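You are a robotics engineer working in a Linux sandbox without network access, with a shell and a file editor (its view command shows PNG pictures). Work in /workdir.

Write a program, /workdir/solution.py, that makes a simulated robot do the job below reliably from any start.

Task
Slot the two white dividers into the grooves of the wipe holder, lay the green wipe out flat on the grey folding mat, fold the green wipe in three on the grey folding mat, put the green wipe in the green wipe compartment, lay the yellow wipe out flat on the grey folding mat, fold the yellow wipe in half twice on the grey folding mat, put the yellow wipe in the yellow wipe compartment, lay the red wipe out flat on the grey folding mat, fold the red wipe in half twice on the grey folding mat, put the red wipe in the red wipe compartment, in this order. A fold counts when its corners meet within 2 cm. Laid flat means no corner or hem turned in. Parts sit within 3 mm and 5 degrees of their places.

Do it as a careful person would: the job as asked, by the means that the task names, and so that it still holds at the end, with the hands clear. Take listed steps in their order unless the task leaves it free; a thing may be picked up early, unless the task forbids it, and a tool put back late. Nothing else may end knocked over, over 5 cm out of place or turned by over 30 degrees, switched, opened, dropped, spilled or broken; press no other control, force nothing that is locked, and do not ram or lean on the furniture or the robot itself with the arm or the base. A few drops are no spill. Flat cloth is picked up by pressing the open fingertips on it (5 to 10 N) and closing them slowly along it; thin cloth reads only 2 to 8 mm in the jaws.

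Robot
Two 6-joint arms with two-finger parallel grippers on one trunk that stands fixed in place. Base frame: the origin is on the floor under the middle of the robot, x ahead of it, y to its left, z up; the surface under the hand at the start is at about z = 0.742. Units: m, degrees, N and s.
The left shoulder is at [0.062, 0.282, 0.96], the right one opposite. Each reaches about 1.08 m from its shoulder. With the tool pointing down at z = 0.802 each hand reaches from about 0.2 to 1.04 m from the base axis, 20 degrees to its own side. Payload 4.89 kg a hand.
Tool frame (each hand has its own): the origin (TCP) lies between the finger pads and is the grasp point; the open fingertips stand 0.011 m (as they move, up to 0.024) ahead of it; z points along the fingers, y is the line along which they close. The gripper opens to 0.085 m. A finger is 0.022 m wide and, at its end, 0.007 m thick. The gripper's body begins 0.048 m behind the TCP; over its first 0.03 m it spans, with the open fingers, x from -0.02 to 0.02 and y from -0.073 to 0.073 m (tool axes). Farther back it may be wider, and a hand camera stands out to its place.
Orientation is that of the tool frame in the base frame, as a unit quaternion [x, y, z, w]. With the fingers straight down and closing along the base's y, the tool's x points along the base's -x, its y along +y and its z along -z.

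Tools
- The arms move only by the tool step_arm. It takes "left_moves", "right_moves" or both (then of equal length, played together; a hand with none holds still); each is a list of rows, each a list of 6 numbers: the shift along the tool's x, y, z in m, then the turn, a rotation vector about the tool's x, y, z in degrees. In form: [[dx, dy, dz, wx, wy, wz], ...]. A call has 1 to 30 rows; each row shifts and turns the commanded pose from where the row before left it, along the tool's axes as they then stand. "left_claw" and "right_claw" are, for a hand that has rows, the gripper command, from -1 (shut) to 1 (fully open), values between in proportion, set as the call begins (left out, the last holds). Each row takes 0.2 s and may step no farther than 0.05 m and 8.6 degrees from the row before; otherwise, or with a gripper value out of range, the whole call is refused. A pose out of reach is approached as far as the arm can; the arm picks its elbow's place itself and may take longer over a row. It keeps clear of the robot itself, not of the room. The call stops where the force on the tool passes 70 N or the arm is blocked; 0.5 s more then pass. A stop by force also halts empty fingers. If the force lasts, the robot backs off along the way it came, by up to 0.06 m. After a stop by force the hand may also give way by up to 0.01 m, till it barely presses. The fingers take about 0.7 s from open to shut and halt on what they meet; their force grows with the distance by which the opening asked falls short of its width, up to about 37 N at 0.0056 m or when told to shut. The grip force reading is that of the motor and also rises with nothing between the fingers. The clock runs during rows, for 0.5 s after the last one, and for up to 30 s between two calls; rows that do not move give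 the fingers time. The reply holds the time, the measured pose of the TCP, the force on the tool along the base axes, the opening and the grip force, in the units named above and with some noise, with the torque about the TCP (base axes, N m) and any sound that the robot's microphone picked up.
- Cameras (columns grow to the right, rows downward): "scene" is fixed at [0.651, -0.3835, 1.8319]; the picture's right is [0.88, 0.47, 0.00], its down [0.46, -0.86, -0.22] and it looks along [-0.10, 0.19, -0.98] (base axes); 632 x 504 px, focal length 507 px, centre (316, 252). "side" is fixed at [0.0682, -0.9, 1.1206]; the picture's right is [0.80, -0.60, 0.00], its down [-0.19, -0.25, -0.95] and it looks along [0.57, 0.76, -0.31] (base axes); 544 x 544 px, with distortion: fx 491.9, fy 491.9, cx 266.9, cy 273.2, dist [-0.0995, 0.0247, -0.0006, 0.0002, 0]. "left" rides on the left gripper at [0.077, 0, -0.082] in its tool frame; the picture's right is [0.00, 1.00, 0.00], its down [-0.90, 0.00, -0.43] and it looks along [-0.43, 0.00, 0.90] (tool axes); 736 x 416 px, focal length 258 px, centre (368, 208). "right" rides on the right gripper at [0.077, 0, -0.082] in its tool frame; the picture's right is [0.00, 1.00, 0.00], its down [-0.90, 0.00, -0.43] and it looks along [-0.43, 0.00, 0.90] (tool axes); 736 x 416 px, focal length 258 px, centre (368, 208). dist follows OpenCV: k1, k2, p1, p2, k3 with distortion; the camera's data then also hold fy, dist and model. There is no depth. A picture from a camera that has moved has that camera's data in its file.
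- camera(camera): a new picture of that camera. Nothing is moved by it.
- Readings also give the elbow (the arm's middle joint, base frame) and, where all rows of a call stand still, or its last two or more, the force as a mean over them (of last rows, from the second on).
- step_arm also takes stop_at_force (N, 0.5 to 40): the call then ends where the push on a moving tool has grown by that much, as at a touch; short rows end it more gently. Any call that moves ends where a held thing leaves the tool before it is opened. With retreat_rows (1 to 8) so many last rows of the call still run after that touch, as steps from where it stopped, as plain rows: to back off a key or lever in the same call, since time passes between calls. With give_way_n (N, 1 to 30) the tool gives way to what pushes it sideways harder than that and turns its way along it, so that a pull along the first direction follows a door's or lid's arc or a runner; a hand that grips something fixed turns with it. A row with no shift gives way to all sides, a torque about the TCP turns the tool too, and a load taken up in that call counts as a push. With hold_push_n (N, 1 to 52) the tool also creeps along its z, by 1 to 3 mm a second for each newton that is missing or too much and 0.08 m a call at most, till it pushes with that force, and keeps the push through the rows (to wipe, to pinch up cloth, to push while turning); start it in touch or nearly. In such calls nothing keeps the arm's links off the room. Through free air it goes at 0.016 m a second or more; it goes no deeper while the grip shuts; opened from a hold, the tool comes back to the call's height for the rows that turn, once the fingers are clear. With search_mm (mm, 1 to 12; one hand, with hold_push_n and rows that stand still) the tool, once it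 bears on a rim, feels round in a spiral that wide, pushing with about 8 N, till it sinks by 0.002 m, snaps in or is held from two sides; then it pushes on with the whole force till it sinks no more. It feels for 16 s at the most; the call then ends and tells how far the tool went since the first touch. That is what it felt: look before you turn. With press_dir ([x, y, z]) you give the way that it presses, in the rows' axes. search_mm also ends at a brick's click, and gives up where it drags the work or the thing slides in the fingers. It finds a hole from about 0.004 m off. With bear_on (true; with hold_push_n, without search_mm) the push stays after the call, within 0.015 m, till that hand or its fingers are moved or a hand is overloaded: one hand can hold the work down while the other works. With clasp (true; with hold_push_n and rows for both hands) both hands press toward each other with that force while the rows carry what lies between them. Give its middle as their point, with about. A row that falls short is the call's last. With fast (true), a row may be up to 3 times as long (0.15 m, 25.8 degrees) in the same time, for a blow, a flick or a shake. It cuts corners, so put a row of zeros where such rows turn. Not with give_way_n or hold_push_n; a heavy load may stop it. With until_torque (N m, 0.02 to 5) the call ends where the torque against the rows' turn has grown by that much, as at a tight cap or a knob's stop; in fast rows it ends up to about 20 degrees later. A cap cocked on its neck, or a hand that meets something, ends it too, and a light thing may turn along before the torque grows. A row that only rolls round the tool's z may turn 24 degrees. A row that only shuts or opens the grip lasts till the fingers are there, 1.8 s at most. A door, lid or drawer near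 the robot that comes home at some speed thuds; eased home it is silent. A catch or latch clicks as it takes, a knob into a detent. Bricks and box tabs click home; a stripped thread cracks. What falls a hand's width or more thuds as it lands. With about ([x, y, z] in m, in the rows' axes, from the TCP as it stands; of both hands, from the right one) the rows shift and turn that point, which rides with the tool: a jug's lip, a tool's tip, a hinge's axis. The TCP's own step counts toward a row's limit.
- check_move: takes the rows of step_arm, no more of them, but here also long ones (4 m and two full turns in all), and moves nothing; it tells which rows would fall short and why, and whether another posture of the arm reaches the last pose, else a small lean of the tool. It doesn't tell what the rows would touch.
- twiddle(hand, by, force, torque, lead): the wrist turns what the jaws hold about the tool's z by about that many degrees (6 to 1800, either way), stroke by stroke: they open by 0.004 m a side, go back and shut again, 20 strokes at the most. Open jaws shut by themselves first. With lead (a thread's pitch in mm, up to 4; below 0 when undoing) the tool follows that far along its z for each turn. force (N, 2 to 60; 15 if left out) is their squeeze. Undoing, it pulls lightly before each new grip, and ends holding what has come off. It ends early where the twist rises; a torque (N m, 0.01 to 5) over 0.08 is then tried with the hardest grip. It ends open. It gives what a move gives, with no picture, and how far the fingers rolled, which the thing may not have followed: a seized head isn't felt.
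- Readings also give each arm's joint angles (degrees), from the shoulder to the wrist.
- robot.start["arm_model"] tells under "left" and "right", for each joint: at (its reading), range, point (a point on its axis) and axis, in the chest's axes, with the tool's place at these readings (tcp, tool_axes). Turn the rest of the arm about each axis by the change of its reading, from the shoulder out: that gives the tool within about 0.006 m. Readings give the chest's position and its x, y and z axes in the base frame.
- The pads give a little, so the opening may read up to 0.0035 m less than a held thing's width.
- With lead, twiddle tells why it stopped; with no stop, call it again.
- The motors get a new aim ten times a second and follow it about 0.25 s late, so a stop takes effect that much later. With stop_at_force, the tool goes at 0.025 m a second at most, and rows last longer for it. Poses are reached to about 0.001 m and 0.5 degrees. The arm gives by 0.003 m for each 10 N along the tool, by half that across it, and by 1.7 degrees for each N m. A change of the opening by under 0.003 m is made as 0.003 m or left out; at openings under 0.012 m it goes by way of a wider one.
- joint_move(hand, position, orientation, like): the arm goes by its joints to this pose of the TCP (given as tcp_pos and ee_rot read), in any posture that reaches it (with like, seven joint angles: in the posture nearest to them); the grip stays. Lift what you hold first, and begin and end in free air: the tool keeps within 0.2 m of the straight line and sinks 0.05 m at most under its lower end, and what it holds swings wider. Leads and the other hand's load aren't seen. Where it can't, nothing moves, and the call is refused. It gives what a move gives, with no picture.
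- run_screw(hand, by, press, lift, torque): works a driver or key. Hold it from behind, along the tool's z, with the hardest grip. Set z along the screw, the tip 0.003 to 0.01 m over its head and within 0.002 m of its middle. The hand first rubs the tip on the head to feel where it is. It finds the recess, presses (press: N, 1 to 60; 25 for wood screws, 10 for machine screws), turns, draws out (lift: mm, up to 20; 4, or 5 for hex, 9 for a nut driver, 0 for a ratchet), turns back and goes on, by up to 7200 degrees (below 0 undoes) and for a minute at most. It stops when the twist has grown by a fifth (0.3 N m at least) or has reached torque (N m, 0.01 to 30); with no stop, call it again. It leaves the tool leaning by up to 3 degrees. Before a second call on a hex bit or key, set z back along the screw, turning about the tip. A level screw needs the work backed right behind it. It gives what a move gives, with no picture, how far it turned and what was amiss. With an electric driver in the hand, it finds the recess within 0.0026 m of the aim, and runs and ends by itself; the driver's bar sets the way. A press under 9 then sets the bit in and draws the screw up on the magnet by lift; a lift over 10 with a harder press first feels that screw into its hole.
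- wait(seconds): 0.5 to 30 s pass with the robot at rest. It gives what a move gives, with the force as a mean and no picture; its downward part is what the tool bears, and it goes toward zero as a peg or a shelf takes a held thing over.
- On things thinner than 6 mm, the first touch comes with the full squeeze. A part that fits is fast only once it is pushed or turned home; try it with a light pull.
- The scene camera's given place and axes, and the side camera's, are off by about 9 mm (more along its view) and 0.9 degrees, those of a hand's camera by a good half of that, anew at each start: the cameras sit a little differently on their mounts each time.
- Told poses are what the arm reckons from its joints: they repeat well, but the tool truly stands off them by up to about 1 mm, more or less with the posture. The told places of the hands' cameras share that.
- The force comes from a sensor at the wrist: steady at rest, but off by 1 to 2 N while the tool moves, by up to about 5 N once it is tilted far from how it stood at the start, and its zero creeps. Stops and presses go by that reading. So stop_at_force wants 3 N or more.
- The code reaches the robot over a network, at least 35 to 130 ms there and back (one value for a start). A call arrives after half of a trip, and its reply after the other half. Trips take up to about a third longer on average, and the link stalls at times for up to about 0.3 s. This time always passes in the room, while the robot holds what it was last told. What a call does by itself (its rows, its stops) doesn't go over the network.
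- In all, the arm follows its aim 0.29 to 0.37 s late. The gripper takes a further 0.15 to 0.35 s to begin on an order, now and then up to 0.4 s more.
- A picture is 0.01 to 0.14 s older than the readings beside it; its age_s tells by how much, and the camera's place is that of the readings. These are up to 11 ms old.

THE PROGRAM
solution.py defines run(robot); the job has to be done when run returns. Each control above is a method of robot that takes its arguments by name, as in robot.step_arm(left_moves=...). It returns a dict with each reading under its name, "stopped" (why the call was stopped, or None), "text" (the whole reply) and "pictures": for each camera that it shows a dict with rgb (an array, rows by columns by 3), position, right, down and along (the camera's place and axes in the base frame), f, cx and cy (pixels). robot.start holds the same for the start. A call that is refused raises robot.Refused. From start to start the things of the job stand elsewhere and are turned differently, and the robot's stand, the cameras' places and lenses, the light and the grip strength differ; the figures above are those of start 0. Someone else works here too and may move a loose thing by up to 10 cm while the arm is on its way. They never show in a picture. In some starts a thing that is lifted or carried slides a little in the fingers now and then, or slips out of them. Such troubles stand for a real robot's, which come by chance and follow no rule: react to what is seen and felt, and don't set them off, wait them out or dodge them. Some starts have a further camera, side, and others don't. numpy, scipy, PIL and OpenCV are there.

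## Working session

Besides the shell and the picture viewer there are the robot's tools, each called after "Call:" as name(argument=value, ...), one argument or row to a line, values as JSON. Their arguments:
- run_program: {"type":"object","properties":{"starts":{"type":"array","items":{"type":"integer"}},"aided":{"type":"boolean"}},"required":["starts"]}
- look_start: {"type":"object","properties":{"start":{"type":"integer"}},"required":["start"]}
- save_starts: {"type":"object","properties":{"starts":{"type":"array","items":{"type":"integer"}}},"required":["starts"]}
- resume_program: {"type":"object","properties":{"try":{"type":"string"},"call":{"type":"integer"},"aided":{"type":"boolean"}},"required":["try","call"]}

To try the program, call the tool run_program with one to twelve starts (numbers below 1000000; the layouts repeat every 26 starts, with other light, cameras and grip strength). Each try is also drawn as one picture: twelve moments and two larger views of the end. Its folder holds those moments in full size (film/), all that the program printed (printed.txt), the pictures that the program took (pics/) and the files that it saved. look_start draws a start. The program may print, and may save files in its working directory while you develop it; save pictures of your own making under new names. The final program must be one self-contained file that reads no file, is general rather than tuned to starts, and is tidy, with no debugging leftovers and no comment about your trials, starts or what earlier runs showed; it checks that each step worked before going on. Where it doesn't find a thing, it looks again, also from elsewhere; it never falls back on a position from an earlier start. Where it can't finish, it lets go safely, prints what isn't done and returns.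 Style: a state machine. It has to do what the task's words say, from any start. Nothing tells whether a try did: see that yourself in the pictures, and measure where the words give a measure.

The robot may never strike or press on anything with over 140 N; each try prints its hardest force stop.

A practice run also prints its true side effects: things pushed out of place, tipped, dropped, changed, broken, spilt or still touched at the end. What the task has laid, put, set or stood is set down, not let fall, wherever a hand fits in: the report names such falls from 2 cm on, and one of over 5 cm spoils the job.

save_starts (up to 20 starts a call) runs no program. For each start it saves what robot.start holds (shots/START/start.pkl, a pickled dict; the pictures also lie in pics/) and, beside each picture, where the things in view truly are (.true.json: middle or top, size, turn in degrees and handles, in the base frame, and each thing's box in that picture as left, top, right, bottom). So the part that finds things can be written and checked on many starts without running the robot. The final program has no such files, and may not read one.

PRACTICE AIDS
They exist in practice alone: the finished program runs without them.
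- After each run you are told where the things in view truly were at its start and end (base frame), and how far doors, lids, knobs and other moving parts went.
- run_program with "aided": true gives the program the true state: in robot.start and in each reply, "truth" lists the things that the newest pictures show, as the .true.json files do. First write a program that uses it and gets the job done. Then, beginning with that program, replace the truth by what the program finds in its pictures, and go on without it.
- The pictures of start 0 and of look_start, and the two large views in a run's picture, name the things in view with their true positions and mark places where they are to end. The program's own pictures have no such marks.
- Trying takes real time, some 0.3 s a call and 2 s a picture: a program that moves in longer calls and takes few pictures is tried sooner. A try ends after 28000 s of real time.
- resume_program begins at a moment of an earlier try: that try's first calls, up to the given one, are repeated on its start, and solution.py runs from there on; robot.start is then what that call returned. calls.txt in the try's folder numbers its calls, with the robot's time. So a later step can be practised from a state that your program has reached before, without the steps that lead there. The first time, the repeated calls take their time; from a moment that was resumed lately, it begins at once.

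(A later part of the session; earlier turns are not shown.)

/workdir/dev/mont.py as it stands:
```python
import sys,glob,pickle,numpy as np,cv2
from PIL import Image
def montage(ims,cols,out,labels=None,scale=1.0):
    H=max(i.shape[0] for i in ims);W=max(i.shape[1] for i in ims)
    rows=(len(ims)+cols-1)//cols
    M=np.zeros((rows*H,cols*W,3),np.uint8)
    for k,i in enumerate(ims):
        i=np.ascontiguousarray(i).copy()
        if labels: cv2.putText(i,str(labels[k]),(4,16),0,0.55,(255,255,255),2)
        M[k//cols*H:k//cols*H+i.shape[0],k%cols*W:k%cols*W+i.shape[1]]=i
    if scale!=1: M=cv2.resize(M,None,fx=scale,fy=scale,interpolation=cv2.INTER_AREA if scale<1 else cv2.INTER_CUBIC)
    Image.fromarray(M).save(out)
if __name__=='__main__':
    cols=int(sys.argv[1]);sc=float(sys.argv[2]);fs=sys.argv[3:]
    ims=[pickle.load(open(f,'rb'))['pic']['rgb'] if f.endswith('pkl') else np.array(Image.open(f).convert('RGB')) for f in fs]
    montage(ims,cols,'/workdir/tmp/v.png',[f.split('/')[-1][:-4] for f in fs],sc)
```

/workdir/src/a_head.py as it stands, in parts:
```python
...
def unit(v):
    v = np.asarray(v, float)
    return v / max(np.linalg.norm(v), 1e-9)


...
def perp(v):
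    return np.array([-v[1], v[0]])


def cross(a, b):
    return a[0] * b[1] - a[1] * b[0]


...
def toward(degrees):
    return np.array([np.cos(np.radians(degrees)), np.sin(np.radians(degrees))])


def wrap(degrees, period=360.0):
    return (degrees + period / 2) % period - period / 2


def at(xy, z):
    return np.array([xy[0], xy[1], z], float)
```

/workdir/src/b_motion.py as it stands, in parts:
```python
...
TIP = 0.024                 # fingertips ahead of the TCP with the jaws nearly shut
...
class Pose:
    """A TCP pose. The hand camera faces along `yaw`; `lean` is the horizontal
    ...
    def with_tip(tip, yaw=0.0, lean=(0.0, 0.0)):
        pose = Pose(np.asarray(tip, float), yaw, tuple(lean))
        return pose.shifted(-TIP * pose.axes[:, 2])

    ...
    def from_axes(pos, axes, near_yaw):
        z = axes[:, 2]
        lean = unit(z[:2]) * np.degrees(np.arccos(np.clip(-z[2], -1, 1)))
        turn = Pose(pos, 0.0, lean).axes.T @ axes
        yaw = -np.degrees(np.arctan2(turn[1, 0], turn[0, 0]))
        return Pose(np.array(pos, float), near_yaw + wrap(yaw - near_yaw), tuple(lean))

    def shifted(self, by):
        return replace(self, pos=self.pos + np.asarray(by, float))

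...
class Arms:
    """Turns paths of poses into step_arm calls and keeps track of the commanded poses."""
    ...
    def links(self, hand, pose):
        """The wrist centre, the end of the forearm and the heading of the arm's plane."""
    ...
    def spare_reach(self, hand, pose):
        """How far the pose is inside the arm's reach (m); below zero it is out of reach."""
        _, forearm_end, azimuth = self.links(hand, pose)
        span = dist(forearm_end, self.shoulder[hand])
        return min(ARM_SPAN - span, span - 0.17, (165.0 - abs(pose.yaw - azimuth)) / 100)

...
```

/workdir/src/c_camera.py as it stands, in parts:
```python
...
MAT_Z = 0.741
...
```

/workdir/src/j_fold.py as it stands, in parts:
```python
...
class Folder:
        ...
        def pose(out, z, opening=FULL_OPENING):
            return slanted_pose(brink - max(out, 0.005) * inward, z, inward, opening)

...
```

```bash
cd /workdir && cat src/j_fold.py
```

```text
# ---------------------------------------------------------------- folding and putting away

# A wipe's size along the mat's x and y, as shares of its side: flat, and after each fold.
IN_THREE = ((1.0, 1.0), (1 / 3, 1.0))
IN_HALF_TWICE = ((1.0, 1.0), (1.0, 1 / 2), (1 / 2, 1 / 2))
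FOLDS = {"green": IN_THREE, "yellow": IN_HALF_TWICE, "red": IN_HALF_TWICE}
TABLE_EDGE = -0.19          # along the mat's x
OVERHANG = {2: 0.025, 4: 0.031}     # by so much an end of so many layers sticks out to be taken by its faces
TAIL = -0.15                # along the mat's x: where the open end of a square is laid


def place_between(near, far, share):
    """Where that share of a flat wipe's side lies; the far hem, which the hands held last, stays a little gathered."""
    return near + (0.5 * (FRINGE + share * WIPE_SIDE) + 0.5 * share * (dist(near, far) + 2 * FRINGE)) * unit(far - near)


def slanted_pose(point, z, inward, opening, lean=45.0):
    """Slanted jaws, one above the other, with the lower pad's end at the point and this high above the mat."""
    angle = np.radians(lean)
    tip = at(point, MAT_Z + z) + max(opening, 0.004) / 2 * at(np.cos(angle) * inward, np.sin(angle))
    pose = Pose.with_tip(tip, wrap(heading(inward) - 90), lean * inward)
    return pose.shifted(tip_shortfall(opening) * pose.axes[:, 2])


def near_end(sheet, frame):
    """The middle of the sheet's near side, and the way from there into the sheet."""
    near_right, far_right, far_left, near_left = sheet.in_frame(frame)
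    return (near_right + near_left) / 2, unit(far_right + far_left - near_right - near_left)


class Folder:
    """Folds a wipe that lies flat on the mat and puts it in its compartment.
    A fold is made by pinching up its line with both hands and laying it down to one side."""

    def __init__(self, cell, cloth, colour):
        self.cell, self.arms, self.cloth, self.colour = cell, cell.arms, cloth, colour
        self.compartment = Frame(cell.holder.place(LABELS[colour]), cell.holder.turn)
        self.side, self.bite = WIPE_SIDE, 0.0
        self.hand_side = 1.0 if cell.mat.origin[1] < 0.015 else -1.0      # the side of the robot's middle

    def has_size(self, sheet, folds, frame):
        """Whether the outline is that of the wipe after so many true folds."""
        excess = sheet.size_in(frame) - self.side * np.array(FOLDS[self.colour][folds])[:, None]
        log('SIZE', folds, (1000 * excess).round().tolist(), 'miss', (1000 * sheet.missing).round(), 'dent', (1000 * sheet.dents).round())  #DBG
        return -0.03 < excess.min() and excess.max() < 0.025 and sheet.missing.max() < 0.025 and sheet.dents.max() < 0.015

    def measure(self, folds):
        """The folded wipe's outline, seen from straight above the last fold, which stands up; None if it is amiss."""
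        if FOLDS[self.colour] is IN_THREE:
            hand, target, height, yaw = "right", (0.10, 0.0), 0.36, 0.0
        else:
            hand, target, height, yaw = "right", (-0.02 if P['book'] and folds == 2 else -0.08, 0.0), (0.30, 0.24)[folds - 1], -90.0
        mat = self.cell.mat
        view = self.cell.look_at(hand, mat.place(target), height, mat.turn + yaw)
        shape, whole = wipe_shape(view, self.colour, self.cell.holder, mat.origin, z=MAT_Z + 2 * folds * PLY)
        dbg_fold(self.cell, self.colour, f'look{folds}')  #DBG
        if not whole:
            return None
        sheet = Sheet(shape)
        log('OUT', (1000 * mat.local(sheet.in_frame(mat))).round().astype(int).tolist())  #DBG
        return sheet if self.has_size(sheet, folds, mat) and sheet.is_square_to(mat) else None

    def fold(self, sheet, folds):
        """Makes the fold that comes after so many folds."""
        if folds == 0:
            self.side = sheet.sides.mean()
        if FOLDS[self.colour] is IN_THREE:
            self.fold_in_three(sheet)
        elif folds == 0:
            self.fold_in_half(sheet)
        else:
            self.fold_in_half_again(sheet)

    def fold_in_three(self, sheet):
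        """The line a third in from the near hem goes onto the far hem; the near third trails and lies on top."""
        near_right, far_right, far_left, near_left = sheet.in_frame(self.cell.mat)
        way = unit(far_left + far_right - near_left - near_right)
        sides = {"left": (near_left, far_left), "right": (near_right, far_right)}
        grips = {h: Ridge(place_between(near, far, 0.3125) - SIDE[h] * 0.015 * perp(way), heading(way) - 90 * SIDE[h])
                 for h, (near, far) in sides.items()}
        self.cloth.pinch(grips, self.colour, sheet.shape)

        def path(lean):
            return self.swing(way, (0.03, 0.045, 0.0), (0.075, 0.088, 0.0), (0.10, 0.086, 0.2 * lean),
                              (0.135, 0.045, 0.67 * lean), (0.5625 * self.side + P['gfar'], 0.009, lean))

        lean = next((lean for lean in range(P['glean'], 0, -5)
                     if all(self.arms.spare_reach(h, poses[-1]) > 0.04 for h, poses in path(lean).items())), 0)
        log('lean', lean)  #DBG
        self.cloth.carry(path(lean), step=0.018, ease=2)
        self.slip_off(HANDS, way)
        dbg_now(self.cell, self.colour, 'turned')  #DBG
        if lean < P['iron_below']:
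            self.pat_down({h: far - SIDE[h] * 0.015 * perp(way) for h, (_, far) in sides.items()}, way)

    def fold_in_half(self, sheet):
        """The halved wipe is turned by a quarter as it is laid down, and one end is left over the table's edge."""
        near_right, far_right, far_left, near_left = sheet.in_frame(self.cell.mat)
        right, left = place_between(near_right, far_right, 0.5), place_between(near_left, far_left, 0.5)
        leftward, side = unit(left - right), self.hand_side
        yaw = heading(-side * leftward)
        self.cloth.pinch({"left": Ridge(left - 0.015 * leftward, yaw), "right": Ridge(right + 0.015 * leftward, yaw)},
                         self.colour, sheet.shape)
        arms, mat = self.arms, self.cell.mat
        width = dist(arms.aim["left"].tip, arms.aim["right"].tip)

        def paths(*places):
            """A place is that of the near hand on the mat, the turn about it, a height and a lean backward."""
            poses = {h: [] for h in HANDS}
            for x, y, turn, z, lean in places:
                way = toward(mat.turn + side * turn)
                for h in HANDS:
                    tip = mat.place((x, side * y)) + (SIDE[h] - side) * width / 2 * perp(way)
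                    poses[h].append(Pose.with_tip(at(tip, MAT_Z + z), heading(way) - 90 * side, -lean * way))
            return poses

        out, end = TABLE_EDGE - 0.04, TABLE_EDGE - OVERHANG[2] + 0.015
        hung = paths((out, 0.09, 0.0, 0.155, 0.0))
        self.cloth.carry({h: [arms.aim[h].raised(0.155)] + hung[h] for h in HANDS}, step=0.035, ease=3)
        lean = next((lean for lean in range(P['lean1'], 0, -5)
                     if all(arms.spare_reach(h, p[0]) > 0.02 for h, p in paths((end, 0.07, 90.0, 0.008, lean)).items())), 0)
        log('lean', lean)  #DBG
        fan = [(np.interp(turn, (0, 45), (out, end)), np.interp(turn, (15, 60), (0.09, 0.03)), turn,
                np.interp(turn, (0, 90), (0.085, 0.035)), np.interp(turn, (45, 90), (0.0, 0.6 * lean))) for turn in range(0, 91, 15)]
        self.cloth.carry(paths(*fan, (end, 0.07, 90.0, 0.008, lean)), step=0.022, ease=2)
        self.slip_off(HANDS, toward(mat.turn + 90 * side))

    def overhang(self, sheet, length):
        """How much of a wipe of this length is over the table's edge. What droops there looks shorter than it is."""
        near_right, far_right, far_left, near_left = self.cell.mat.local(sheet.in_frame(self.cell.mat))[:, 0]
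        seen = TABLE_EDGE - (near_right + near_left) / 2
        return float(np.clip(TABLE_EDGE - (far_right + far_left) / 2 + length, seen, seen + 0.4 * max(seen, 0.0)))

    def take_overhang(self, sheet, layers, length, end):
        """The right hand gets one finger under the end that overhangs the table, swings that end up and shuts on it."""
        arms, mat, overhang = self.arms, self.cell.mat, self.overhang(sheet, length)
        log('OVER', round(1000 * overhang))  #DBG
        if abs(overhang - OVERHANG[layers]) > 0.012:
            raise StepFailed("the wipe does not overhang the table as it should")
        _, inward = near_end(sheet, mat)
        brink, self.bite = end + (TABLE_EDGE - mat.local(end)[0]) * inward, 0.8 * overhang

        def pose(out, z, opening=FULL_OPENING):
            return slanted_pose(brink - max(out, 0.005) * inward, z, inward, opening)

        self.cloth.approach({"right": pose(overhang + 0.008, -0.012)}, FULL_OPENING, self.colour, sheet.shape)
        arms.move({"right": pose(0.0, -0.044)}, step=0.014, rest=1)
        arms.move({"right": [pose(out * overhang, max(z * overhang, -0.044)) for out, z in ((0.1, -1.35), (0.38, -0.6), (0.25, 0.08))]},
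                  step=0.009)
        for opening in (0.05, 0.024):
            arms.move({"right": pose(0.25 * overhang, 0.08 * overhang, opening)}, opening=opening, rest=2)
        if P['snaps']: snap(self.cell.robot, 'right')  #DBG
        arms.grip(["right"], 0.0, rest=1)
        if P['snaps']: snap(self.cell.robot, 'right')  #DBG
        log('PINCH', layers, arms.opening('right'))  #DBG
        dbg_now(self.cell, self.colour, 'pinched')  #DBG
        if arms.opening("right") < (layers - P['ply']) * PLY:
            raise StepFailed("the fingers did not catch all layers")

    def fold_in_half_again(self, sheet):
        """The overhanging end is hung up, drawn over the mat and brought back onto the other end."""
        mat, arms = self.cell.mat, self.arms
        near_right, far_right, far_left, near_left = sheet.in_frame(mat)
        near, far = (near_right, far_right) if self.hand_side > 0 else (near_left, far_left)      # the hems
        inside = self.hand_side * P['hem'] * perp(unit(far - near))
        self.take_overhang(sheet, 2, self.side, near + inside)

        def path(frame, *places):
            return {"right": [Pose.with_tip(at(frame.place((x, 0.0)), MAT_Z + z), frame.turn - 90, lean * toward(frame.turn))
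                              for x, z, lean in places]}

        out, half = TABLE_EDGE - 0.035, self.side / 2
        if P['book']:
            end = Frame(far + inside, heading(far - near))
            last = -self.bite - P['place']
            lean = next((lean for lean in range(45, 0, -5) if arms.spare_reach("right", path(end, (0.01, 0.02, -lean))["right"][0]) > 0.02), 0)
            log('lean', lean)  #DBG
            self.cloth.carry(path(end, (-half - 0.085, 0.055, 30.0), (-half - 0.04, 0.095, 10.0), (-half, 0.105, 0.0), (-half + 0.05, 0.085, -0.25 * lean),
                                  (-0.045, 0.04, -0.67 * lean), (last, 0.011, -lean)), step=0.018, ease=2)
            dbg_now(self.cell, self.colour, 'placed')  #DBG
            if P['snaps']: snap(self.cell.robot, 'right')  #DBG
            return self.slip_off(["right"], toward(end.turn))
        self.cloth.carry(path(mat, (TABLE_EDGE, 0.09, 20.0), (out, 0.30, 0.0), (out, 0.30, 0.0)), step=0.035, ease=3)
        dbg_hang(self.cloth, 'right', 'high')  #DBG
        self.cloth.carry(path(mat, (out, 0.19, 0.0), (-0.08, 0.12, 0.0), (TAIL + self.side - 0.045, 0.07, 0.0)), step=0.03, ease=3)
        tail = self.find_tail()
        self.cloth.carry(path(tail, (half + 0.04, 0.09, 0.0), (half, 0.10, 0.0), (half - 0.05, 0.08, 10.0), (0.045, 0.04, 30.0),
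                              (self.bite + P['place'], 0.011, 45.0)), step=0.018, ease=2)
        dbg_now(self.cell, self.colour, 'placed')  #DBG
        if P['snaps']: snap(self.cell.robot, 'right')  #DBG
        self.slip_off(["right"], -toward(tail.turn))

    def find_tail(self):
        """The middle of the strip's end that lies on the mat, and the way along the strip, seen from the holding hand."""
        mat = self.cell.mat
        top = TopView(self.cell.look("right"), mat.place((TAIL, 0.0)), 0.16, MAT_Z + 2 * PLY)
        dbg_fold(self.cell, self.colour, 'laid')  #DBG
        mask = opened(wipe_mask(top, self.colour), 2) & (mat.local(top.grid)[..., 0] < TAIL + 0.10)
        found = outlines(mask)
        if not found or cv2.contourArea(found[0].astype(np.float32)) * CELL ** 2 < 0.006:
            raise StepFailed("the end of the wipe is not where it should be")
        sheet = Sheet(Shape(top.to_table(found[0])))
        _, inward = near_end(sheet, mat)
        end = sheet.in_frame(mat)[0 if self.hand_side > 0 else 3] + self.hand_side * P['hem'] * perp(inward)
        log('TAIL', (1000 * mat.local(end)).round(), round(heading(inward), 1))  #DBG
        return Frame(end, heading(inward))

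    def swing(self, way, *places):
        """Paths for both hands; a place is a distance along `way`, a height and a lean backward."""
        return {h: [Pose.with_tip(at(here.tip[:2] + along * way, MAT_Z + z), here.yaw, np.asarray(here.lean) - lean * way)
                    for along, z, lean in places] for h, here in self.arms.aim.items()}

    def slip_off(self, hands, way):
        """Opens the leaning jaws and draws them off over the edge that they held."""
        arms = self.arms
        arms.move({h: arms.aim[h].raised(0.005) for h in hands}, opening=0.016, rest=1)
        arms.move({h: [arms.within_reach(h, arms.aim[h].shifted(at(ahead * way, up))) for ahead, up in ((0.025, 0.012), (0.035, 0.06))]
                   for h in hands}, step=0.015)

    def pat_down(self, ends, way):
        """The shut fingers come from behind, tip over the ends of a fold that stands up and press them."""
        arms = self.arms

        def poses(*places):
            return {h: [arms.within_reach(h, Pose.with_tip(at(end - back * way, MAT_Z + 3 * PLY + up), arms.aim[h].yaw))
                        for back, up in places] for h, end in ends.items()}

        arms.move(poses((0.040, 0.05), (0.036, 0.020)), opening=0.0, step=0.025)
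        arms.move(poses((0.022, 0.014), (0.014, 0.008), (0.009, 0.002)), step=0.009, rest=1)
        arms.move(poses((0.009, 0.05)), step=0.025)

    def stow(self, sheet):
        if FOLDS[self.colour] is IN_THREE:
            self.stow_strip(sheet)
        else:
            self.stow_square(sheet)

    def inside(self, yaw, *places):
        """Poses with the fingertips at places in the compartment's frame."""
        return [Pose.with_tip(at(self.compartment.place((x, y)), z), self.compartment.turn + yaw) for x, y, z in places]

    def stow_strip(self, sheet):
        """The right hand takes the strip by its right end and tows it over the wall into its compartment."""
        arms, opening = self.arms, 0.04
        near_right, far_right, far_left, near_left = sheet.in_frame(self.cell.mat)
        right, left = (near_right + far_right) / 2, (near_left + far_left) / 2
        grip = Grip(right, unit(left - right), heading(left - right) - 90, 3, bite=P['gbite'])
        self.cloth.pinch({"right": self.cloth.fitted("right", grip) or grip}, self.colour, sheet.shape)
        dbg_now(self.cell, self.colour, 'pinched')  #DBG
        aside = -np.clip(self.compartment.local(left)[0], -0.04, 0.04)      # steering wide brings the tail into line
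        path = self.inside(0.0, (0.8 * aside, 0.19, RIM_Z + 0.055), (0.5 * aside, 0.0, RIM_Z + 0.05),
                           (0.0, -0.06, RIM_Z + 0.01), (0.0, -0.142 + grip.bite, FLOOR_Z + 0.008))
        if P['snaps']: snap(self.cell.robot, 'right', (slice(100, 416), slice(168, 568)))  #DBG
        self.cloth.carry({"right": [arms.aim["right"].raised(0.06)]}, step=0.025, ease=2)
        dbg_now(self.cell, self.colour, 'pinched up')  #DBG
        if P['snaps']: snap(self.cell.robot, 'right', (slice(100, 416), slice(168, 568)))  #DBG
        self.cloth.carry({"right": path}, step=0.025, ease=2)
        arms.grip(["right"], opening)
        low = FLOOR_Z + 0.0065 - tip_shortfall(opening)
        arms.move({"right": self.inside(0.0, (0.0, -0.142 + grip.bite, low), (0.0, -0.133, low), (0.0, -0.133, low + 0.07))}, step=0.014)

    def push(self, sheet, way):
        """The open fingers push the square by its last fold so far toward its open end; gives its new outline."""
        mat = self.cell.mat
        _, far_right, far_left, _ = sheet.in_frame(mat)
        nose, (_, inward) = (far_right + far_left) / 2, near_end(sheet, mat)
        height = MAT_Z + 0.002 - tip_shortfall(0.07)
        first, last = (Pose.with_tip(at(nose + (0.011 + back) * inward, height), heading(inward)) for back in (0.012, -way - 0.007))
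        self.cloth.approach({"right": first}, 0.07, self.colour, sheet.shape)
        self.arms.move({"right": [last, last.shifted(at(0.012 * inward, 0.0)), last.shifted(at(0.012 * inward, 0.05))]}, step=0.012)
        return self.measure(2)

    def take_nose(self, sheet):
        arms, (nose, inward), lean = self.arms, near_end(sheet, self.cell.mat), P['nlean']
        skim, self.bite = 0.0005 + FINGER * np.sin(np.radians(lean)), 0.010
        self.cloth.approach({"right": slanted_pose(nose - 0.008 * inward, skim, inward, 0.036, lean)}, 0.036, self.colour, sheet.shape)
        if P['snaps']: snap(self.cell.robot, 'right')  #DBG
        arms.move({"right": slanted_pose(nose + P['scoop'] * inward, skim, inward, 0.036, lean)}, step=0.006)
        if P['snaps']: snap(self.cell.robot, 'right')  #DBG
        arms.move({"right": slanted_pose(nose + P['scoop'] * inward, skim, inward, P['nmid'], lean)}, opening=P['nmid'], rest=2)
        if P['snaps']: snap(self.cell.robot, 'right')  #DBG
        arms.grip(["right"], 0.0, rest=1)
        if P['snaps']: snap(self.cell.robot, 'right')  #DBG
        self.cloth.settle(["right"])
        log('PINCH', 'nose', arms.opening('right'))  #DBG
        dbg_now(self.cell, self.colour, 'pinched')  #DBG
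        if arms.opening("right") < P['least4']:
            raise StepFailed("the fingers did not get around the fold")

    def stow_square(self, sheet):
        """The right hand takes the square by its open end, hangs it outside the compartment and draws it in over the wall."""
        arms, mat = self.arms, self.cell.mat
        if P['nose']:
            self.take_nose(sheet)
        else:
            length = sheet.size_in(mat)[0].mean()
            for _ in range(3):
                if self.overhang(sheet, length) < OVERHANG[4] - 0.005:
                    sheet = self.push(sheet, OVERHANG[4] - self.overhang(sheet, length))
                if sheet is None:
                    raise StepFailed("the fold has come apart")
            self.take_overhang(sheet, 4, length, near_end(sheet, mat)[0])
        here = arms.aim["right"]
        lifted = [Pose.with_tip(at(here.tip[:2] + 0.02 * toward(mat.turn), MAT_Z + 0.06), here.yaw, 20 * toward(mat.turn)),
                  Pose.with_tip(at(here.tip[:2] + 0.06 * toward(mat.turn), RIM_Z + 0.16), here.yaw)]
        self.cloth.carry({"right": lifted + self.inside(P['syaw'], (-0.13, 0.0, RIM_Z + 0.16))}, step=0.035, ease=3)
        dbg_hang(self.cloth, 'right', 'high %.4f' % self.arms.opening('right'))  #DBG
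        self.cloth.carry({"right": self.inside(P['syaw'], (-0.13, 0.0, RIM_Z + 0.09), (-0.06, 0.0, RIM_Z + 0.08),
                                               (0.01, 0.0, RIM_Z + 0.035), (0.066 - self.bite, 0.0, FLOOR_Z + 0.008))}, step=0.022, ease=2)
        arms.grip(["right"], 0.02, rest=1)
        arms.move({"right": arms.aim["right"].raised(0.08)}, step=0.02)

    def is_stowed(self):
        """Whether the wipe lies folded within the walls of its compartment."""
        place = self.compartment
        view = self.cell.look_at("right", place.origin, 0.33)
        dbg_fold(self.cell, self.colour, 'STOWED')  #DBG
        shape, whole = wipe_shape(view, self.colour, self.cell.holder, place.origin, 0.25, FLOOR_Z + 0.005)
        if not whole:
            return False
        beyond = (np.abs(place.local(shape.points)) - COMPARTMENT_HALF[self.colour]).max()
        log('BEYOND', round(1000 * beyond), (1000 * place.local(shape.middle)).round())  #DBG
        return self.has_size(Sheet(shape), -1, place) and beyond < 0.008
```

```bash
cd /workdir && cat src/k_job.py dev/restore.py dev/f1.py dev/f2.py dev/one.py dev/full.py; cat dev/res.sh
```

```text
# ---------------------------------------------------------------- the job

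class State(Enum):
    SURVEY = auto()
    CHECK_SLOT = auto()
    TAKE_DIVIDER = auto()
    SLOT_DIVIDER = auto()
    INSPECT_WIPE = auto()
    DRAW_OUT = auto()
    SPREAD = auto()
    STROKE = auto()
    FOLD = auto()
    CHECK_FOLD = auto()
    STOW = auto()
    CHECK_STOWED = auto()
    DONE = auto()
    GIVE_UP = auto()


# How often a state may be entered for one divider or wipe, and where to go on when it fails.
LIMITS = {State.SURVEY: (3, State.SURVEY),
          State.CHECK_SLOT: (10, State.CHECK_SLOT),
          State.TAKE_DIVIDER: (6, State.CHECK_SLOT),
          State.SLOT_DIVIDER: (6, State.CHECK_SLOT),
          State.INSPECT_WIPE: (P['looks'], State.INSPECT_WIPE),
          State.DRAW_OUT: (15, State.INSPECT_WIPE),
          State.SPREAD: (25, State.INSPECT_WIPE),
          State.STROKE: (12, State.INSPECT_WIPE),
          State.FOLD: (14, State.CHECK_FOLD),
          State.CHECK_FOLD: (24, State.INSPECT_WIPE),
          State.STOW: (8, State.CHECK_FOLD),
          State.CHECK_STOWED: (8, State.CHECK_STOWED)}


class Job:
    """The state machine. Each state's method does one step and returns the next state."""

    def __init__(self, robot):
        self.cell = Cell(robot)
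        self.cloth, self.dividers = Cloth(self.cell), Dividers(self.cell)
        self.slots, self.colours = list(range(len(SLOTS))), list(FOLDS)
        self.visits = Counter()
        self.previous = None
        self.flattener = self.folder = self.sheet = self.grips = None
        self.folds = 0

    def run(self, state=State.SURVEY):
        while state in LIMITS:
            limit, on_failure = LIMITS[state]
            self.visits[state] += 1
            if self.visits[state] > limit:
                break
            log('STATE', state.name, self.colours[:1], round(self.cell.arms.reading['t']))  #DBG
            try:
                following = getattr(self, state.name.lower())()
            except (StepFailed, self.cell.robot.Refused) as failure:
                print(f"{state.name.lower().replace('_', ' ')}: {failure}")
                log('FAILED', failure)  #DBG
                self.free_hands()
                following = on_failure
            self.previous, state = state, following
        self.finish()

    def free_hands(self):
        try:
            if self.slots:
                self.dividers.let_go()
            else:
                self.cloth.let_go()
        except (StepFailed, self.cell.robot.Refused) as failure:
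            print(f"letting go: {failure}")

    def finish(self):
        self.free_hands()
        try:
            self.cell.travel({h: self.cell.parked(h) for h in HANDS})
        except (StepFailed, self.cell.robot.Refused) as failure:
            print(f"parking: {failure}")
        left_over = [f"divider {k + 1}" for k in self.slots] + [f"the {colour} wipe" for colour in self.colours]
        print("Not done: " + ", ".join(left_over) if left_over else "Done.")
        log('END', left_over, round(self.cell.arms.reading['t']))  #DBG

    def next_thing(self):
        self.visits.clear()
        if self.slots:
            return State.TAKE_DIVIDER
        if not self.colours:
            return State.DONE
        self.flattener = Flattener(self.cell, self.cloth, self.colours[0])
        self.folder = Folder(self.cell, self.cloth, self.colours[0])
        return State.INSPECT_WIPE

    def survey(self):
        self.cell.survey()
        return self.next_thing()

    def take_divider(self):
        self.dividers.pick(self.dividers.locate())
        return State.SLOT_DIVIDER

    def slot_divider(self):
        self.dividers.insert(self.slots[0], self.visits[State.SLOT_DIVIDER] - 1)
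        return State.CHECK_SLOT

    def check_slot(self):
        if not self.dividers.is_seated(self.slots[0]):
            return State.TAKE_DIVIDER
        self.slots.pop(0)
        return self.next_thing()

    def find_wipe(self):
        """The wipe's outline: over the mat first, then all over the table, and from close by."""
        cell, colour = self.cell, self.colours[0]
        for hand, place in (("left", (0.0, 0.0)), ("left", (0.1, 0.3)), ("right", (0.05, -0.35)), ("left", (0.3, 0.0))):
            view = cell.look_at(hand, cell.mat.place(place), 0.45)
            shape, whole = wipe_shape(view, colour, cell.holder, cell.mat.origin)
            if whole and dist(shape.middle, cell.mat.origin) < 0.15:
                return shape
            shape, _ = wipe_shape(view, colour, cell.holder, cell.mat.place((0.15, 0.0)), 0.6)
            if shape:
                hand = "left" if cell.mat.local(shape.middle)[1] > -0.1 else "right"
                view = cell.look_at(hand, shape.middle, 0.36, heading(shape.middle - cell.arms.shoulder[hand][:2]))
                shape, _ = wipe_shape(view, colour, cell.holder, shape.middle, 0.3)
                if shape:
                    return shape
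        raise StepFailed(f"the {colour} wipe was not found")

    def inspect_wipe(self):
        mat, shape = self.cell.mat, self.find_wipe()
        dbg_fold(self.cell, self.colours[0], 'look0')  #DBG
        sheet = self.sheet = Sheet(shape)
        self.folds = 0
        on_mat = np.all(np.abs(mat.local(shape.points)) < np.add(MAT_HALF, 0.004))
        log('SHEET', (1000 * sheet.sides).round(), 'miss', (1000 * sheet.missing).round(), 'dent', (1000 * sheet.dents).round(), round(1000 * sheet.skew), on_mat)  #DBG
        if sheet.is_flat() and on_mat and sheet.is_square_to(mat):
            return State.FOLD
        if sheet.is_open() and on_mat and 0.010 <= sheet.missing.max() < 0.035 and self.previous is not State.STROKE:
            return State.STROKE
        if dist(shape.middle, mat.origin) > 0.2 or self.flattener.is_stuck(shape):
            return State.DRAW_OUT
        self.grips = self.flattener.spreading_grips(shape)
        return State.SPREAD if self.grips else State.DRAW_OUT

    def draw_out(self):
        self.flattener.draw_out(self.sheet.shape)
        return State.INSPECT_WIPE

    def spread(self):
        self.flattener.spread(self.sheet.shape, self.grips)
        return State.INSPECT_WIPE

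    def stroke(self):
        self.flattener.stroke_corners(self.sheet)
        return State.INSPECT_WIPE

    def fold(self):
        self.folder.fold(self.sheet, self.folds)
        self.folds += 1
        return State.CHECK_FOLD

    def check_fold(self):
        self.sheet = self.folder.measure(self.folds) if self.folds else None
        if self.sheet is None:
            return State.INSPECT_WIPE
        return State.FOLD if self.folds < len(FOLDS[self.colours[0]]) - 1 else State.STOW

    def stow(self):
        self.folder.stow(self.sheet)
        return State.CHECK_STOWED

    def check_stowed(self):
        if not self.folder.is_stowed() and P['redo']:
            return State.INSPECT_WIPE
        self.colours.pop(0)
        return self.next_thing()


def run(robot):
    Job(robot).run()


def restore(robot, run_dir):
    import glob
    k = int(run_dir.split('start')[1]) % 26
    if 'arm_model' not in robot.start:
        s0 = pickle.load(open(f'/workdir/shots/{k}/start.pkl', 'rb'))
        robot.start['arm_model'] = s0['arm_model']
        robot.start.setdefault('chest position', s0['chest position'])
    cell = Cell(robot)
    for f in sorted(glob.glob(f'/workdir/runs/{run_dir}/look*.pkl')):
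        d = pickle.load(open(f, 'rb'))
        if d['mat'] is None: continue
        cell.errors[d['name']], cell.gains[d['name']] = d['error'], d['gains']
        cell.mat, cell.holder = Frame(*d['mat']), Frame(*d['holder'])
    return cell
def run(robot):
    cell = restore(robot, '096_start22'); job = Job.__new__(Job)
    job.cell, job.cloth, job.dividers = cell, Cloth(cell), Dividers(cell)
    job.slots, job.colours, job.visits, job.previous, job.folds = [], ['red'], Counter(), None, 0
    P.update(colour='red', snaps=True, redo=False); LIMITS[State.INSPECT_WIPE] = (1, State.INSPECT_WIPE)
    job.run(job.next_thing())
run = guarded(run)
def run(robot):
    cell = restore(robot, '101_start22'); job = Job.__new__(Job)
    job.cell, job.cloth, job.dividers = cell, Cloth(cell), Dividers(cell)
    job.slots, job.colours, job.visits, job.previous, job.folds = [], ['red'], Counter(), None, 1
    P.update(colour='red', snaps=True, redo=False); LIMITS[State.INSPECT_WIPE] = (0, State.INSPECT_WIPE); LIMITS[State.STOW] = (1, State.CHECK_FOLD)
    job.next_thing(); job.folder.side = 0.275
    job.run(State.CHECK_FOLD)
run = guarded(run)

class OneJob(Job):
    def next_thing(self):
        self.slots = []
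        P['colour'] = self.colours[0] if self.colours else None
        return Job.next_thing(self)
def run(robot):
    k = start_number()
    P['redo'] = False; LIMITS[State.INSPECT_WIPE] = (8, State.INSPECT_WIPE)
    job = OneJob(robot)
    job.colours, extra = PLAN[k]
    P.update(extra)
    job.run()
run = guarded(run)
_cf = Job.check_fold
def _check(self):
    s = _cf(self)
    return State.DONE if s is State.INSPECT_WIPE and self.folds else s
Job.check_fold = _check
_stow = Job.stow
def _st(self):
    return _stow(self) if P.get('stow') else State.DONE
Job.stow = _st
P['redo'] = False; LIMITS[State.INSPECT_WIPE] = (18, State.INSPECT_WIPE)
_next = Job.next_thing
def _nt(self):
    P['colour'] = self.colours[0] if self.colours else None
    return _next(self)
Job.next_thing = _nt
run = guarded(run)
d=$(ls runs | tail -1); grep -E 'TRUE|HANG|PINCH|TAIL|SIZE|lean|FAILED|BEYOND|Trace|short|OUT|OVER' runs/$d/log.txt | cut -c1-260; python3 - $d <<'EOF2'
import sys,glob,pickle,cv2,numpy as np
d=sys.argv[1]
f=sorted(glob.glob(f'runs/{d}/look*.pkl'))[-1]
cv2.imwrite(f'runs/{d}/snap99.jpg',np.ascontiguousarray(pickle.load(open(f,'rb'))['pic']['rgb'][53:283,208:528,::-1]))
EOF2
python3 dev/snaps.py $d 4; date
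```

```bash
cd /workdir && cat tmp/reach.py dev/load.py; cat src/g_shape.py; sed -n 1,75p src/i_flat.py
```

```text
exec(open('/workdir/dev/load.py').read())
class R: start=pickle.load(open('shots/22/start.pkl','rb'))
arms=Arms(R)
mats=[(.49,-.01),(.49,.04),(.54,-.01),(.54,-.10),(.59,-.10),(.64,.04),(.64,-.10),(.69,-.10)]
for m in mats:
    m=np.array(m); row=[]
    for h in HANDS:
        for th in (35,45,55):
            p=Pose.with_tip(at(m+(-0.205,0.01),0.735),-90*(1 if h=='right' else -1),(th,0))
            row.append('%s%d %.0f'%(h[0],th,1000*arms.spare_reach(h,p)))
    for yA in (0.04,0.08):
      for lean in (30,45):
        row.append('|y%.2f l%d '%(yA,lean)+' '.join('%.0f'%(1000*arms.spare_reach(h,Pose.with_tip(at(m+(x,yA),0.75),yaw,(0,-lean)))) for h,x,yaw in (('left',-0.2,0),('right',0.05,180))))
    print(m,*row)
import sys,pickle,glob,json,os
sys.path.insert(0,'/workdir/dev')
from mont import montage
for f in ['a_head','dbg']+[os.path.basename(p)[:-3] for p in sorted(glob.glob('/workdir/src/[b-z]_*.py'))]:
    exec(compile(open(f'/workdir/src/{f}.py').read(),f,'exec'))
def log(*a): print(*a)
def start_truth(i):
    T={}
    for c in ('scene','left','right'):
        for t in json.load(open(f'/workdir/shots/{i}/pics/000_{c}.true.json'))['things']: T.setdefault(t['name'],t)
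    return T

# ---------------------------------------------------------------- the outline of a wipe

WIPE_SIDE = 0.277
FRINGE = 0.003              # an outline runs this far outside the hem
SATURATION = {"green": 0.2, "yellow": 0.36, "red": 0.3}     # the least that each wipe shows


@dataclass
class Corner:
    """A point of an outline where two straight stretches meet."""
    point: np.ndarray
    edges: tuple            # unit vectors along the two stretches, away from the point
    lengths: tuple          # how far each of them stays straight
    angle: float
    blunt: float            # how far the outline stays behind the point


def line_through(points):
    middle = points.mean(axis=0)
    along = np.linalg.svd(points - middle, full_matrices=False)[2][0]
    return middle, along * np.sign(along @ (points[-1] - points[0]))


def meeting(first, second):
    (p, u), (q, v) = first, second
    return p + u * cross(q - p, v) / cross(u, v)


class Shape:
    """The outline of a wipe on the table, anticlockwise, with a point every millimetre."""

    def __init__(self, outline):
        outline = ndimage.gaussian_filter1d(np.asarray(outline, float), 1.5, axis=0, mode="wrap")
        if cv2.contourArea(outline.astype(np.float32), oriented=True) < 0:
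            outline = outline[::-1]
        loop = np.vstack([outline, outline[:1]])
        run = np.r_[0.0, np.cumsum(np.linalg.norm(np.diff(loop, axis=0), axis=1))]
        steps = np.arange(0.0, run[-1], 0.001)
        self.points = np.c_[np.interp(steps, run, loop[:, 0]), np.interp(steps, run, loop[:, 1])]
        self._millimetres = (1000 * self.points).astype(np.float32)
        moments = cv2.moments(self._millimetres)
        self.area = moments["m00"] * 1e-6
        self.middle = np.array([moments["m10"], moments["m01"]]) / moments["m00"] / 1000

    def depth(self, point):
        """How far the point is inside the outline; below zero it is outside."""
        return cv2.pointPolygonTest(self._millimetres, tuple(1000.0 * np.asarray(point[:2])), True) / 1000

    def stretch(self, index, first, last):
        """The points from `first` to `last` millimetres on from a point; negative counts backward."""
        way = 1 if last >= first else -1
        return self.points[(index + np.arange(first, last + way, way)) % len(self.points)]

    def inward(self, index, span=12):
        ends = self.stretch(index, -span, span)
        return perp(unit(ends[-1] - ends[0]))

    def corners(self):
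        before = self.points - np.roll(self.points, 20, axis=0)
        after = np.roll(self.points, -20, axis=0) - self.points
        bend = np.degrees(np.arctan2(cross(before.T, after.T), (before * after).sum(axis=1)))
        peaks = np.flatnonzero((bend > 35) & (bend == ndimage.maximum_filter1d(bend, 41, mode="wrap")))
        corners = []
        for index in peaks:
            lines = [line_through(self.stretch(index, 10 * way, 50 * way)) for way in (1, -1)]
            angle = np.degrees(np.arccos(np.clip(lines[0][1] @ lines[1][1], -1, 1)))
            if 25 < angle < 140:
                point = meeting(*lines)
                reaches = [self._straight(index, way, point) for way in (1, -1)]
                corners.append(Corner(point, tuple(line[1] for line in lines), tuple(reaches), angle, -self.depth(point)))
        return corners

    def frame_corners(self):
        """The corners, anticlockwise, of the quadrilateral that the middle parts of four sides make."""
        corners = cv2.boxPoints(cv2.minAreaRect(self._millimetres)) / 1000.0
        if cross(corners[1] - corners[0], corners[2] - corners[1]) < 0:
            corners = corners[::-1]
        for band in (0.03, 0.012):
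            lines = []
            for a, b in zip(corners, np.roll(corners, -1, axis=0)):
                along, aside = (self.points - a) @ unit(b - a) / dist(a, b), cross(unit(b - a), (self.points - a).T)
                chosen = np.flatnonzero((np.abs(along - 0.5) < 0.36) & (np.abs(aside) < band))
                lines.append(line_through(self.points[chosen]) if len(chosen) > 20 else (a, unit(b - a)))
            corners = np.array([meeting(lines[k - 1], lines[k]) for k in range(4)])
        return corners

    def _straight(self, index, way, start):
        length = 0.0
        for last in range(30, 300, 5):
            points = self.stretch(index, 8 * way, last * way)
            sway = cross(unit(points[-1] - start), (points - start).T)
            if np.abs(sway).max() > 0.004 + 0.02 * last / 1000:
                break
            length = dist(points[-1], start)
        return length


def wipe_mask(top, colour):
    smooth = cv2.GaussianBlur(top.rgb, (0, 0), 0.001 / top.cell)
    return colour_mask(smooth, colour, SATURATION[colour]) & top.seen


def wipe_shape(view, colour, holder, near, half=0.36, z=MAT_Z):
    """The outline of a wipe, and whether all of it is in view; or (None, False)."""
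    top = TopView(view, near, half, z, cell=CELL if half < 0.4 else 2 * CELL)
    speck = 0.0021 / top.cell
    mask = opened(closed(opened(wipe_mask(top, colour), speck), 2 * speck), speck)
    label = top.covered_by(Frame(holder.place(LABELS[colour]), holder.turn), np.add(LABEL_HALF, 0.012))
    for outline in outlines(mask)[:3]:
        if (filled(outline, mask.shape) & ~label).sum() * top.cell ** 2 > 0.003:
            border = grown(~np.pad(top.seen, 1), 3)[1:-1, 1:-1]
            cut = border[outline[:, 1].astype(int), outline[:, 0].astype(int)].mean()
            return Shape(top.to_table(outline)), cut < 0.01
    return None, False


def has_moved(view, colour, shape):
    """Whether a close picture shows bare ground where the wipe was."""
    top = TopView(view, shape.middle, 0.25, cell=0.003)
    inside = ~grown(~filled(top.to_pixels(shape.points), top.seen.shape), 5) & ~grown(~top.seen, 6)
    inside &= np.linalg.norm(top.grid[..., :2] - view.position[:2], axis=-1) < 0.16
    bare = inside & ~wipe_mask(top, colour)
    log('moved?', int(inside.sum()), int(bare.sum()))  #DBG
    return bare.sum() > max(60, 0.15 * inside.sum())


def hem_between_fingers(view, colour, point, ahead):
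    """How far ahead of the point the cloth begins, in a picture from a hand that stands on it."""
    steps = np.arange(-0.006, 0.012, 0.0005)
    grid = point + steps[:, None, None] * ahead + np.linspace(-0.010, 0.010, 11)[:, None] * perp(ahead)
    cloth = colour_mask(view.sample(view.rgb, lifted(grid, MAT_Z + 0.001)), colour, SATURATION[colour]).mean(axis=1) > 0.5
    return float(steps[np.argmax(cloth)]) if cloth.any() else 0.0

# ---------------------------------------------------------------- laying a wipe out flat

KEEP_OUT_MIDDLE, KEEP_OUT_HALF = (0.035, 0.0), (0.215, 0.176)       # the holder with the dividers' rack


class Sheet:
    """A wipe's outline, compared with the quadrilateral that its sides make."""

    def __init__(self, shape):
        self.shape, self.corners = shape, shape.frame_corners()
        following = np.roll(self.corners, -1, axis=0)
        self.sides = np.linalg.norm(following - self.corners, axis=1)
        self.middle = self.corners.mean(axis=0)
        self.missing = np.array([-shape.depth(c) for c in self.corners])
        self.dents = np.array([max(-shape.depth(a + t * (b - a)) for t in np.linspace(0.15, 0.85, 15))
                               for a, b in zip(self.corners, following)])
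        diagonals = np.linalg.norm(self.corners[:2] - self.corners[2:], axis=1)
        self.skew = abs(diagonals[0] - diagonals[1])

    def is_open(self):
        return self.sides.min() > 0.85 * WIPE_SIDE and np.ptp(self.sides) < 0.025 and self.dents.max() < 0.015

    def is_flat(self):
        return (self.is_open() and np.ptp(self.sides) < 0.014 and self.skew < 0.02
                and self.dents.max() < 0.007 and self.missing.max() < 0.010)

    def is_square_to(self, frame):
        return abs(wrap(heading(self.corners[1] - self.corners[0]) - frame.turn, 90)) < 12

    def size_in(self, frame):
        """The lengths of the right and the left side, and those of the near and the far side."""
        near_right, far_right, far_left, near_left = self.in_frame(frame)
        return np.array([(dist(near_right, far_right), dist(near_left, far_left)),
                         (dist(near_right, near_left), dist(far_right, far_left))])

    def in_frame(self, frame):
        """The corners in the order near right, far right, far left, near left."""
        first = np.argmin(frame.local(self.corners).sum(axis=1))
        return np.roll(self.corners, -first, axis=0)


def squareness(corner):
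    """From 0 to 1: how much a corner of the outline looks like one of the wipe's own."""
    angle = np.exp(-0.5 * ((corner.angle - 90) / 9) ** 2)
    sharp = np.exp(-0.5 * (max(0.0, corner.blunt - 0.004) / 0.005) ** 2)
    return float(angle * sharp * np.interp(min(corner.lengths), (0.0, 0.05), (0.3, 1.0)))


@dataclass(frozen=True)
class Hold:
    """A place on the outline where a hand may pinch; `along` is the way of the edge there."""
    point: np.ndarray
    inward: np.ndarray
    along: np.ndarray


def edge_hold(shape, index):
    return Hold(shape.points[index], shape.inward(index), perp(shape.inward(index)))


def corner_hold(corner, side, distance=None):
    along = corner.edges[side]
    return Hold(corner.point + (P['hold'] if distance is None else distance) * along, perp(along) * (1, -1)[side], along)


def pair_grips(left, right, mat):
    """Grips for the two hands, and their worth: best abreast, and so that spreading turns the wipe over."""
    across = left.point - right.point
    line, lean = wrap(heading(across) - mat.turn - 90), spreading_lean(np.linalg.norm(across))
    turned_over = sum(np.sign(cross(hold.inward, across)) for hold in (left, right))
    grips = {}
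    for h, hold in (("left", left), ("right", right)):
        facing = mat.turn + line - 90 * SIDE[h]
        grips[h] = Grip(hold.point, hold.inward, facing + wrap(heading(hold.along) - facing, 180), lean=lean)
```

```bash
cd /workdir && cat > tmp/reach2.py <<'EOF'
exec(open('/workdir/dev/load.py').read())
class R: start=pickle.load(open('shots/22/start.pkl','rb'))
arms=Arms(R)
mats=[(.49,-.01),(.49,.04),(.54,-.01),(.54,-.06),(.54,-.10),(.59,-.10),(.64,.04),(.64,-.10),(.69,-.10)]
def kp(tip,side,flip,lean=45):
    a=np.radians(flip)
    base=Pose(np.zeros(3),0.0,(0.0,-side*(90-(90-lean)*np.cos(a))))
    axes=Rotation.from_euler('yx',[flip,side*20*np.sin(a)**2],degrees=True).as_matrix()@base.axes
    p=Pose.from_axes(tip,axes,side*flip); return p.shifted(-TIP*axes[:,2])
for m in mats:
  m=np.array(m)
  for side in ((1,-1) if m[1]>-0.03 else (1,)):
    k,t=('left','right') if side>0 else ('right','left'); row=[]
    for y in (-0.05,-0.02,0.01):
      row.append('y%.2f'%y)
      for th in (30,45):
        row.append('/'.join('%.0f'%(1000*arms.spare_reach(t,Pose.with_tip(at(m+(x,side*y),z),90*side,(th,0)))) for x,z in ((-0.21,0.77),(-0.175,0.73))))
    row.append('| end')
    for th in (20,30,45): row.append('%.0f'%(1000*arms.spare_reach(t,Pose.with_tip(at(m+(0.07,-side*0.05),0.76),90*side,(-th,0)))))
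    row.append('| keeper')
    for flip,x,z in ((0,-0.2,0.008),(45,-0.16,0.06),(90,-0.07,0.11),(130,0.02,0.04),(150,0.045,0.011),(165,0.045,0.011)):
        p=kp(at(m+(x,side*0.07),MAT_Z+z),side,flip); row.append('%.0f(%.0f)'%(1000*arms.spare_reach(k,p),p.yaw))
    print(m,side,*row)
EOF
python3 tmp/reach2.py; python3 -c "
import pickle;s=pickle.load(open('/workdir/shots/22/start.pkl','rb'));print(s['arm_model']['right'])"
```

```text
[ 0.49 -0.01] 1 y-0.05 80/94 78/97 y-0.02 111/123 108/125 y0.01 141/152 138/154 | end 222 179 117 | keeper -10(0) 125(29) 83(90) 133(146) -42(164) -133(173)
[ 0.49 -0.01] -1 y-0.05 101/114 98/116 y-0.02 132/143 129/145 y0.01 162/172 159/173 | end 211 169 108 | keeper -26(0) 121(-29) 82(-90) 121(-146) -12(-164) -106(-173)
[0.49 0.04] 1 y-0.05 131/143 128/144 y-0.02 162/172 158/173 y0.01 192/202 189/202 | end 195 154 93 | keeper -45(0) 116(29) 85(90) 104(146) 31(164) -67(173)
[0.49 0.04] -1 y-0.05 50/65 49/70 y-0.02 81/94 78/98 y0.01 111/123 109/126 | end 237 193 130 | keeper 15(0) 133(-29) 93(-90) 118(-146) -83(-164) -171(-173)
[ 0.54 -0.01] 1 y-0.05 98/116 92/115 y-0.02 127/143 121/142 y0.01 156/171 150/169 | end 178 135 72 | keeper 34(0) 174(29) 134(90) 167(146) -36(164) -128(173)
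[ 0.54 -0.01] -1 y-0.05 117/134 111/133 y-0.02 147/162 140/161 y0.01 176/190 170/188 | end 168 125 63 | keeper 21(0) 170(-29) 132(-90) 168(-146) -10(-164) -104(-173)
[ 0.54 -0.06] 1 y-0.05 49/70 44/72 y-0.02 78/97 72/98 y0.01 107/125 101/124 | end 201 157 92 | keeper 70(0) 187(29) 153(90) 99(146) -98(164) -185(173)
[ 0.54 -0.1 ] 1 y-0.05 11/35 7/40 y-0.02 39/61 35/64 y0.01 68/88 63/89 | end 218 172 107 | keeper 102(0) 202(29) 179(90) 48(146) -144(164) -228(173)
[ 0.59 -0.1 ] 1 y-0.05 40/68 31/66 y-0.02 66/92 57/89 y0.01 93/117 84/113 | end 171 125 59 | keeper 140(0) 248(29) 224(90) 62(146) -130(164) -216(173)
[0.64 0.04] 1 y-0.05 192/214 179/205 y-0.02 218/239 206/231 y0.01 245/265 233/256 | end 66 22 -41 | keeper 107(0) 267(29) 233(90) 229(146) 24(164) -71(173)
[0.64 0.04] -1 y-0.05 123/149 110/142 y-0.02 149/173 136/165 y0.01 175/197 162/189 | end 101 56 -9 | keeper 143(0) 279(-29) 242(-90) 138(-146) -59(-164) -149(-173)
[ 0.64 -0.1 ] 1 y-0.05 74/104 60/97 y-0.02 98/126 85/119 y0.01 123/149 110/141 | end 124 77 11 | keeper 180(0) 296(29) 270(90) 73(146) -119(164) -205(173)
[ 0.69 -0.1 ] 1 y-0.05 112/144 94/132 y-0.02 134/164 116/152 y0.01 157/185 140/173 | end 76 29 -37 | keeper 222(0) 299(29) 317(90) 83(146) -109(164) -196(173)
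{'at': [10.11, 10.37, 0.0, 86.57, 96.93, 89.97, 10.01], 'range': [[-170.0, 170.0], [-95.0, 112.0], [0.0, 0.0], [2.0, 164.0], [-66.0, 273.0], [-170.0, 170.0], [-175.0, 175.0]], 'point': [[0.06, -0.42, 0.0], [0.0358, -0.2841, 0.0], [0.0358, -0.2841, 0.0], [0.1341, -0.3997, 0.4181], [0.5172, -0.3314, 0.3707], [0.4949, -0.2064, 0.3707], [0.5933, -0.1888, 0.2707]], 'axis': [[0.0, 0.0, 1.0], [-0.1755, 0.9845, 0.0], [0.0, 0.0, 0.0], [-0.1755, 0.9845, 0.0], [0.1755, -0.9845, 0.0], [-0.9845, -0.1755, 0.0001], [-0.0002, 0.0005, -1.0]], 'slides': [False, False, False, False, False, False, False], 'tcp': [0.5933, -0.1887, 0.1287], 'tool_axes': [[-1.0, -0.0017, 0.0002], [-0.0017, 1.0, 0.0005], [-0.0002, 0.0005, -1.0]]}
```

```bash
cd /workdir && cat > tmp/reach3.py <<'EOF'
exec(open('/workdir/tmp/reach2.py').read().split('for m in mats')[0])
def joints(hand,pose):
    centre,fe,az=arms.links(hand,pose); z=pose.axes[:,2]; n=at(perp(toward(az)),0); link=unit(np.cross(z,n))
    x=-pose.axes[:,0]; j6=np.degrees(np.arctan2(np.cross(link,x)@-z,link@x)); j6=pose.yaw-az+wrap(j6-(pose.yaw-az))
    return az,np.degrees(np.arcsin(link[2])),np.degrees(np.arcsin(z@n)),j6
for m in mats:
  m=np.array(m)
  for side in ((1,) if m[1]<0.015 else (-1,)):
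    k,t=('left','right') if side>0 else ('right','left'); row=[]
    for flip,x,z in ((0,-0.2,0.008),(45,-0.16,0.06),(90,-0.07,0.11),(130,0.02,0.04),(150,0.045,0.011),(165,0.045,0.011)):
        p=kp(at(m+(x,side*0.07),MAT_Z+z),side,flip); row.append('%d:(%.0f,%.0f,%.0f,%.0f)'%(flip,*joints(k,p)))
    print(m,side,*row)
EOF
python3 tmp/reach3.py
```

```text
[ 0.49 -0.01] 1 0:(-9,9,-44,13) 45:(-3,-33,-52,15) 90:(4,-10,-70,79) 130:(-2,40,-51,168) 150:(-5,31,-44,182) 165:(-5,19,-44,186)
[0.49 0.04] -1 0:(15,15,43,-21) 45:(8,-27,55,-22) 90:(1,3,70,-93) 130:(7,44,48,-174) 150:(9,35,42,-187) 165:(9,23,42,-191)
[ 0.54 -0.01] 1 0:(-8,7,-45,11) 45:(-3,-33,-52,15) 90:(3,-9,-70,80) 130:(-2,40,-51,168) 150:(-4,31,-45,182) 165:(-4,19,-44,185)
[ 0.54 -0.06] 1 0:(-16,16,-43,23) 45:(-9,-25,-55,25) 90:(-4,10,-70,100) 130:(-9,45,-47,176) 150:(-10,36,-41,189) 165:(-10,24,-42,193)
[ 0.54 -0.1 ] 1 0:(-23,21,-41,31) 45:(-14,-18,-57,33) 90:(-9,23,-68,115) 130:(-14,49,-43,180) 150:(-15,39,-38,193) 165:(-14,27,-40,198)
[ 0.59 -0.1 ] 1 0:(-20,19,-42,27) 45:(-13,-20,-57,30) 90:(-8,21,-69,112) 130:(-13,48,-44,179) 150:(-14,38,-39,192) 165:(-13,26,-41,196)
[0.64 0.04] -1 0:(10,10,44,-14) 45:(5,-30,54,-19) 90:(1,2,70,-92) 130:(5,42,49,-171) 150:(6,33,43,-184) 165:(7,21,43,-188)
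[ 0.64 -0.1 ] 1 0:(-18,17,-42,24) 45:(-12,-22,-56,28) 90:(-7,19,-69,110) 130:(-12,47,-45,178) 150:(-12,37,-40,191) 165:(-12,25,-41,195)
[ 0.69 -0.1 ] 1 0:(-16,15,-43,22) 45:(-11,-23,-56,27) 90:(-7,18,-69,109) 130:(-11,47,-45,177) 150:(-11,37,-41,190) 165:(-11,25,-41,194)
```

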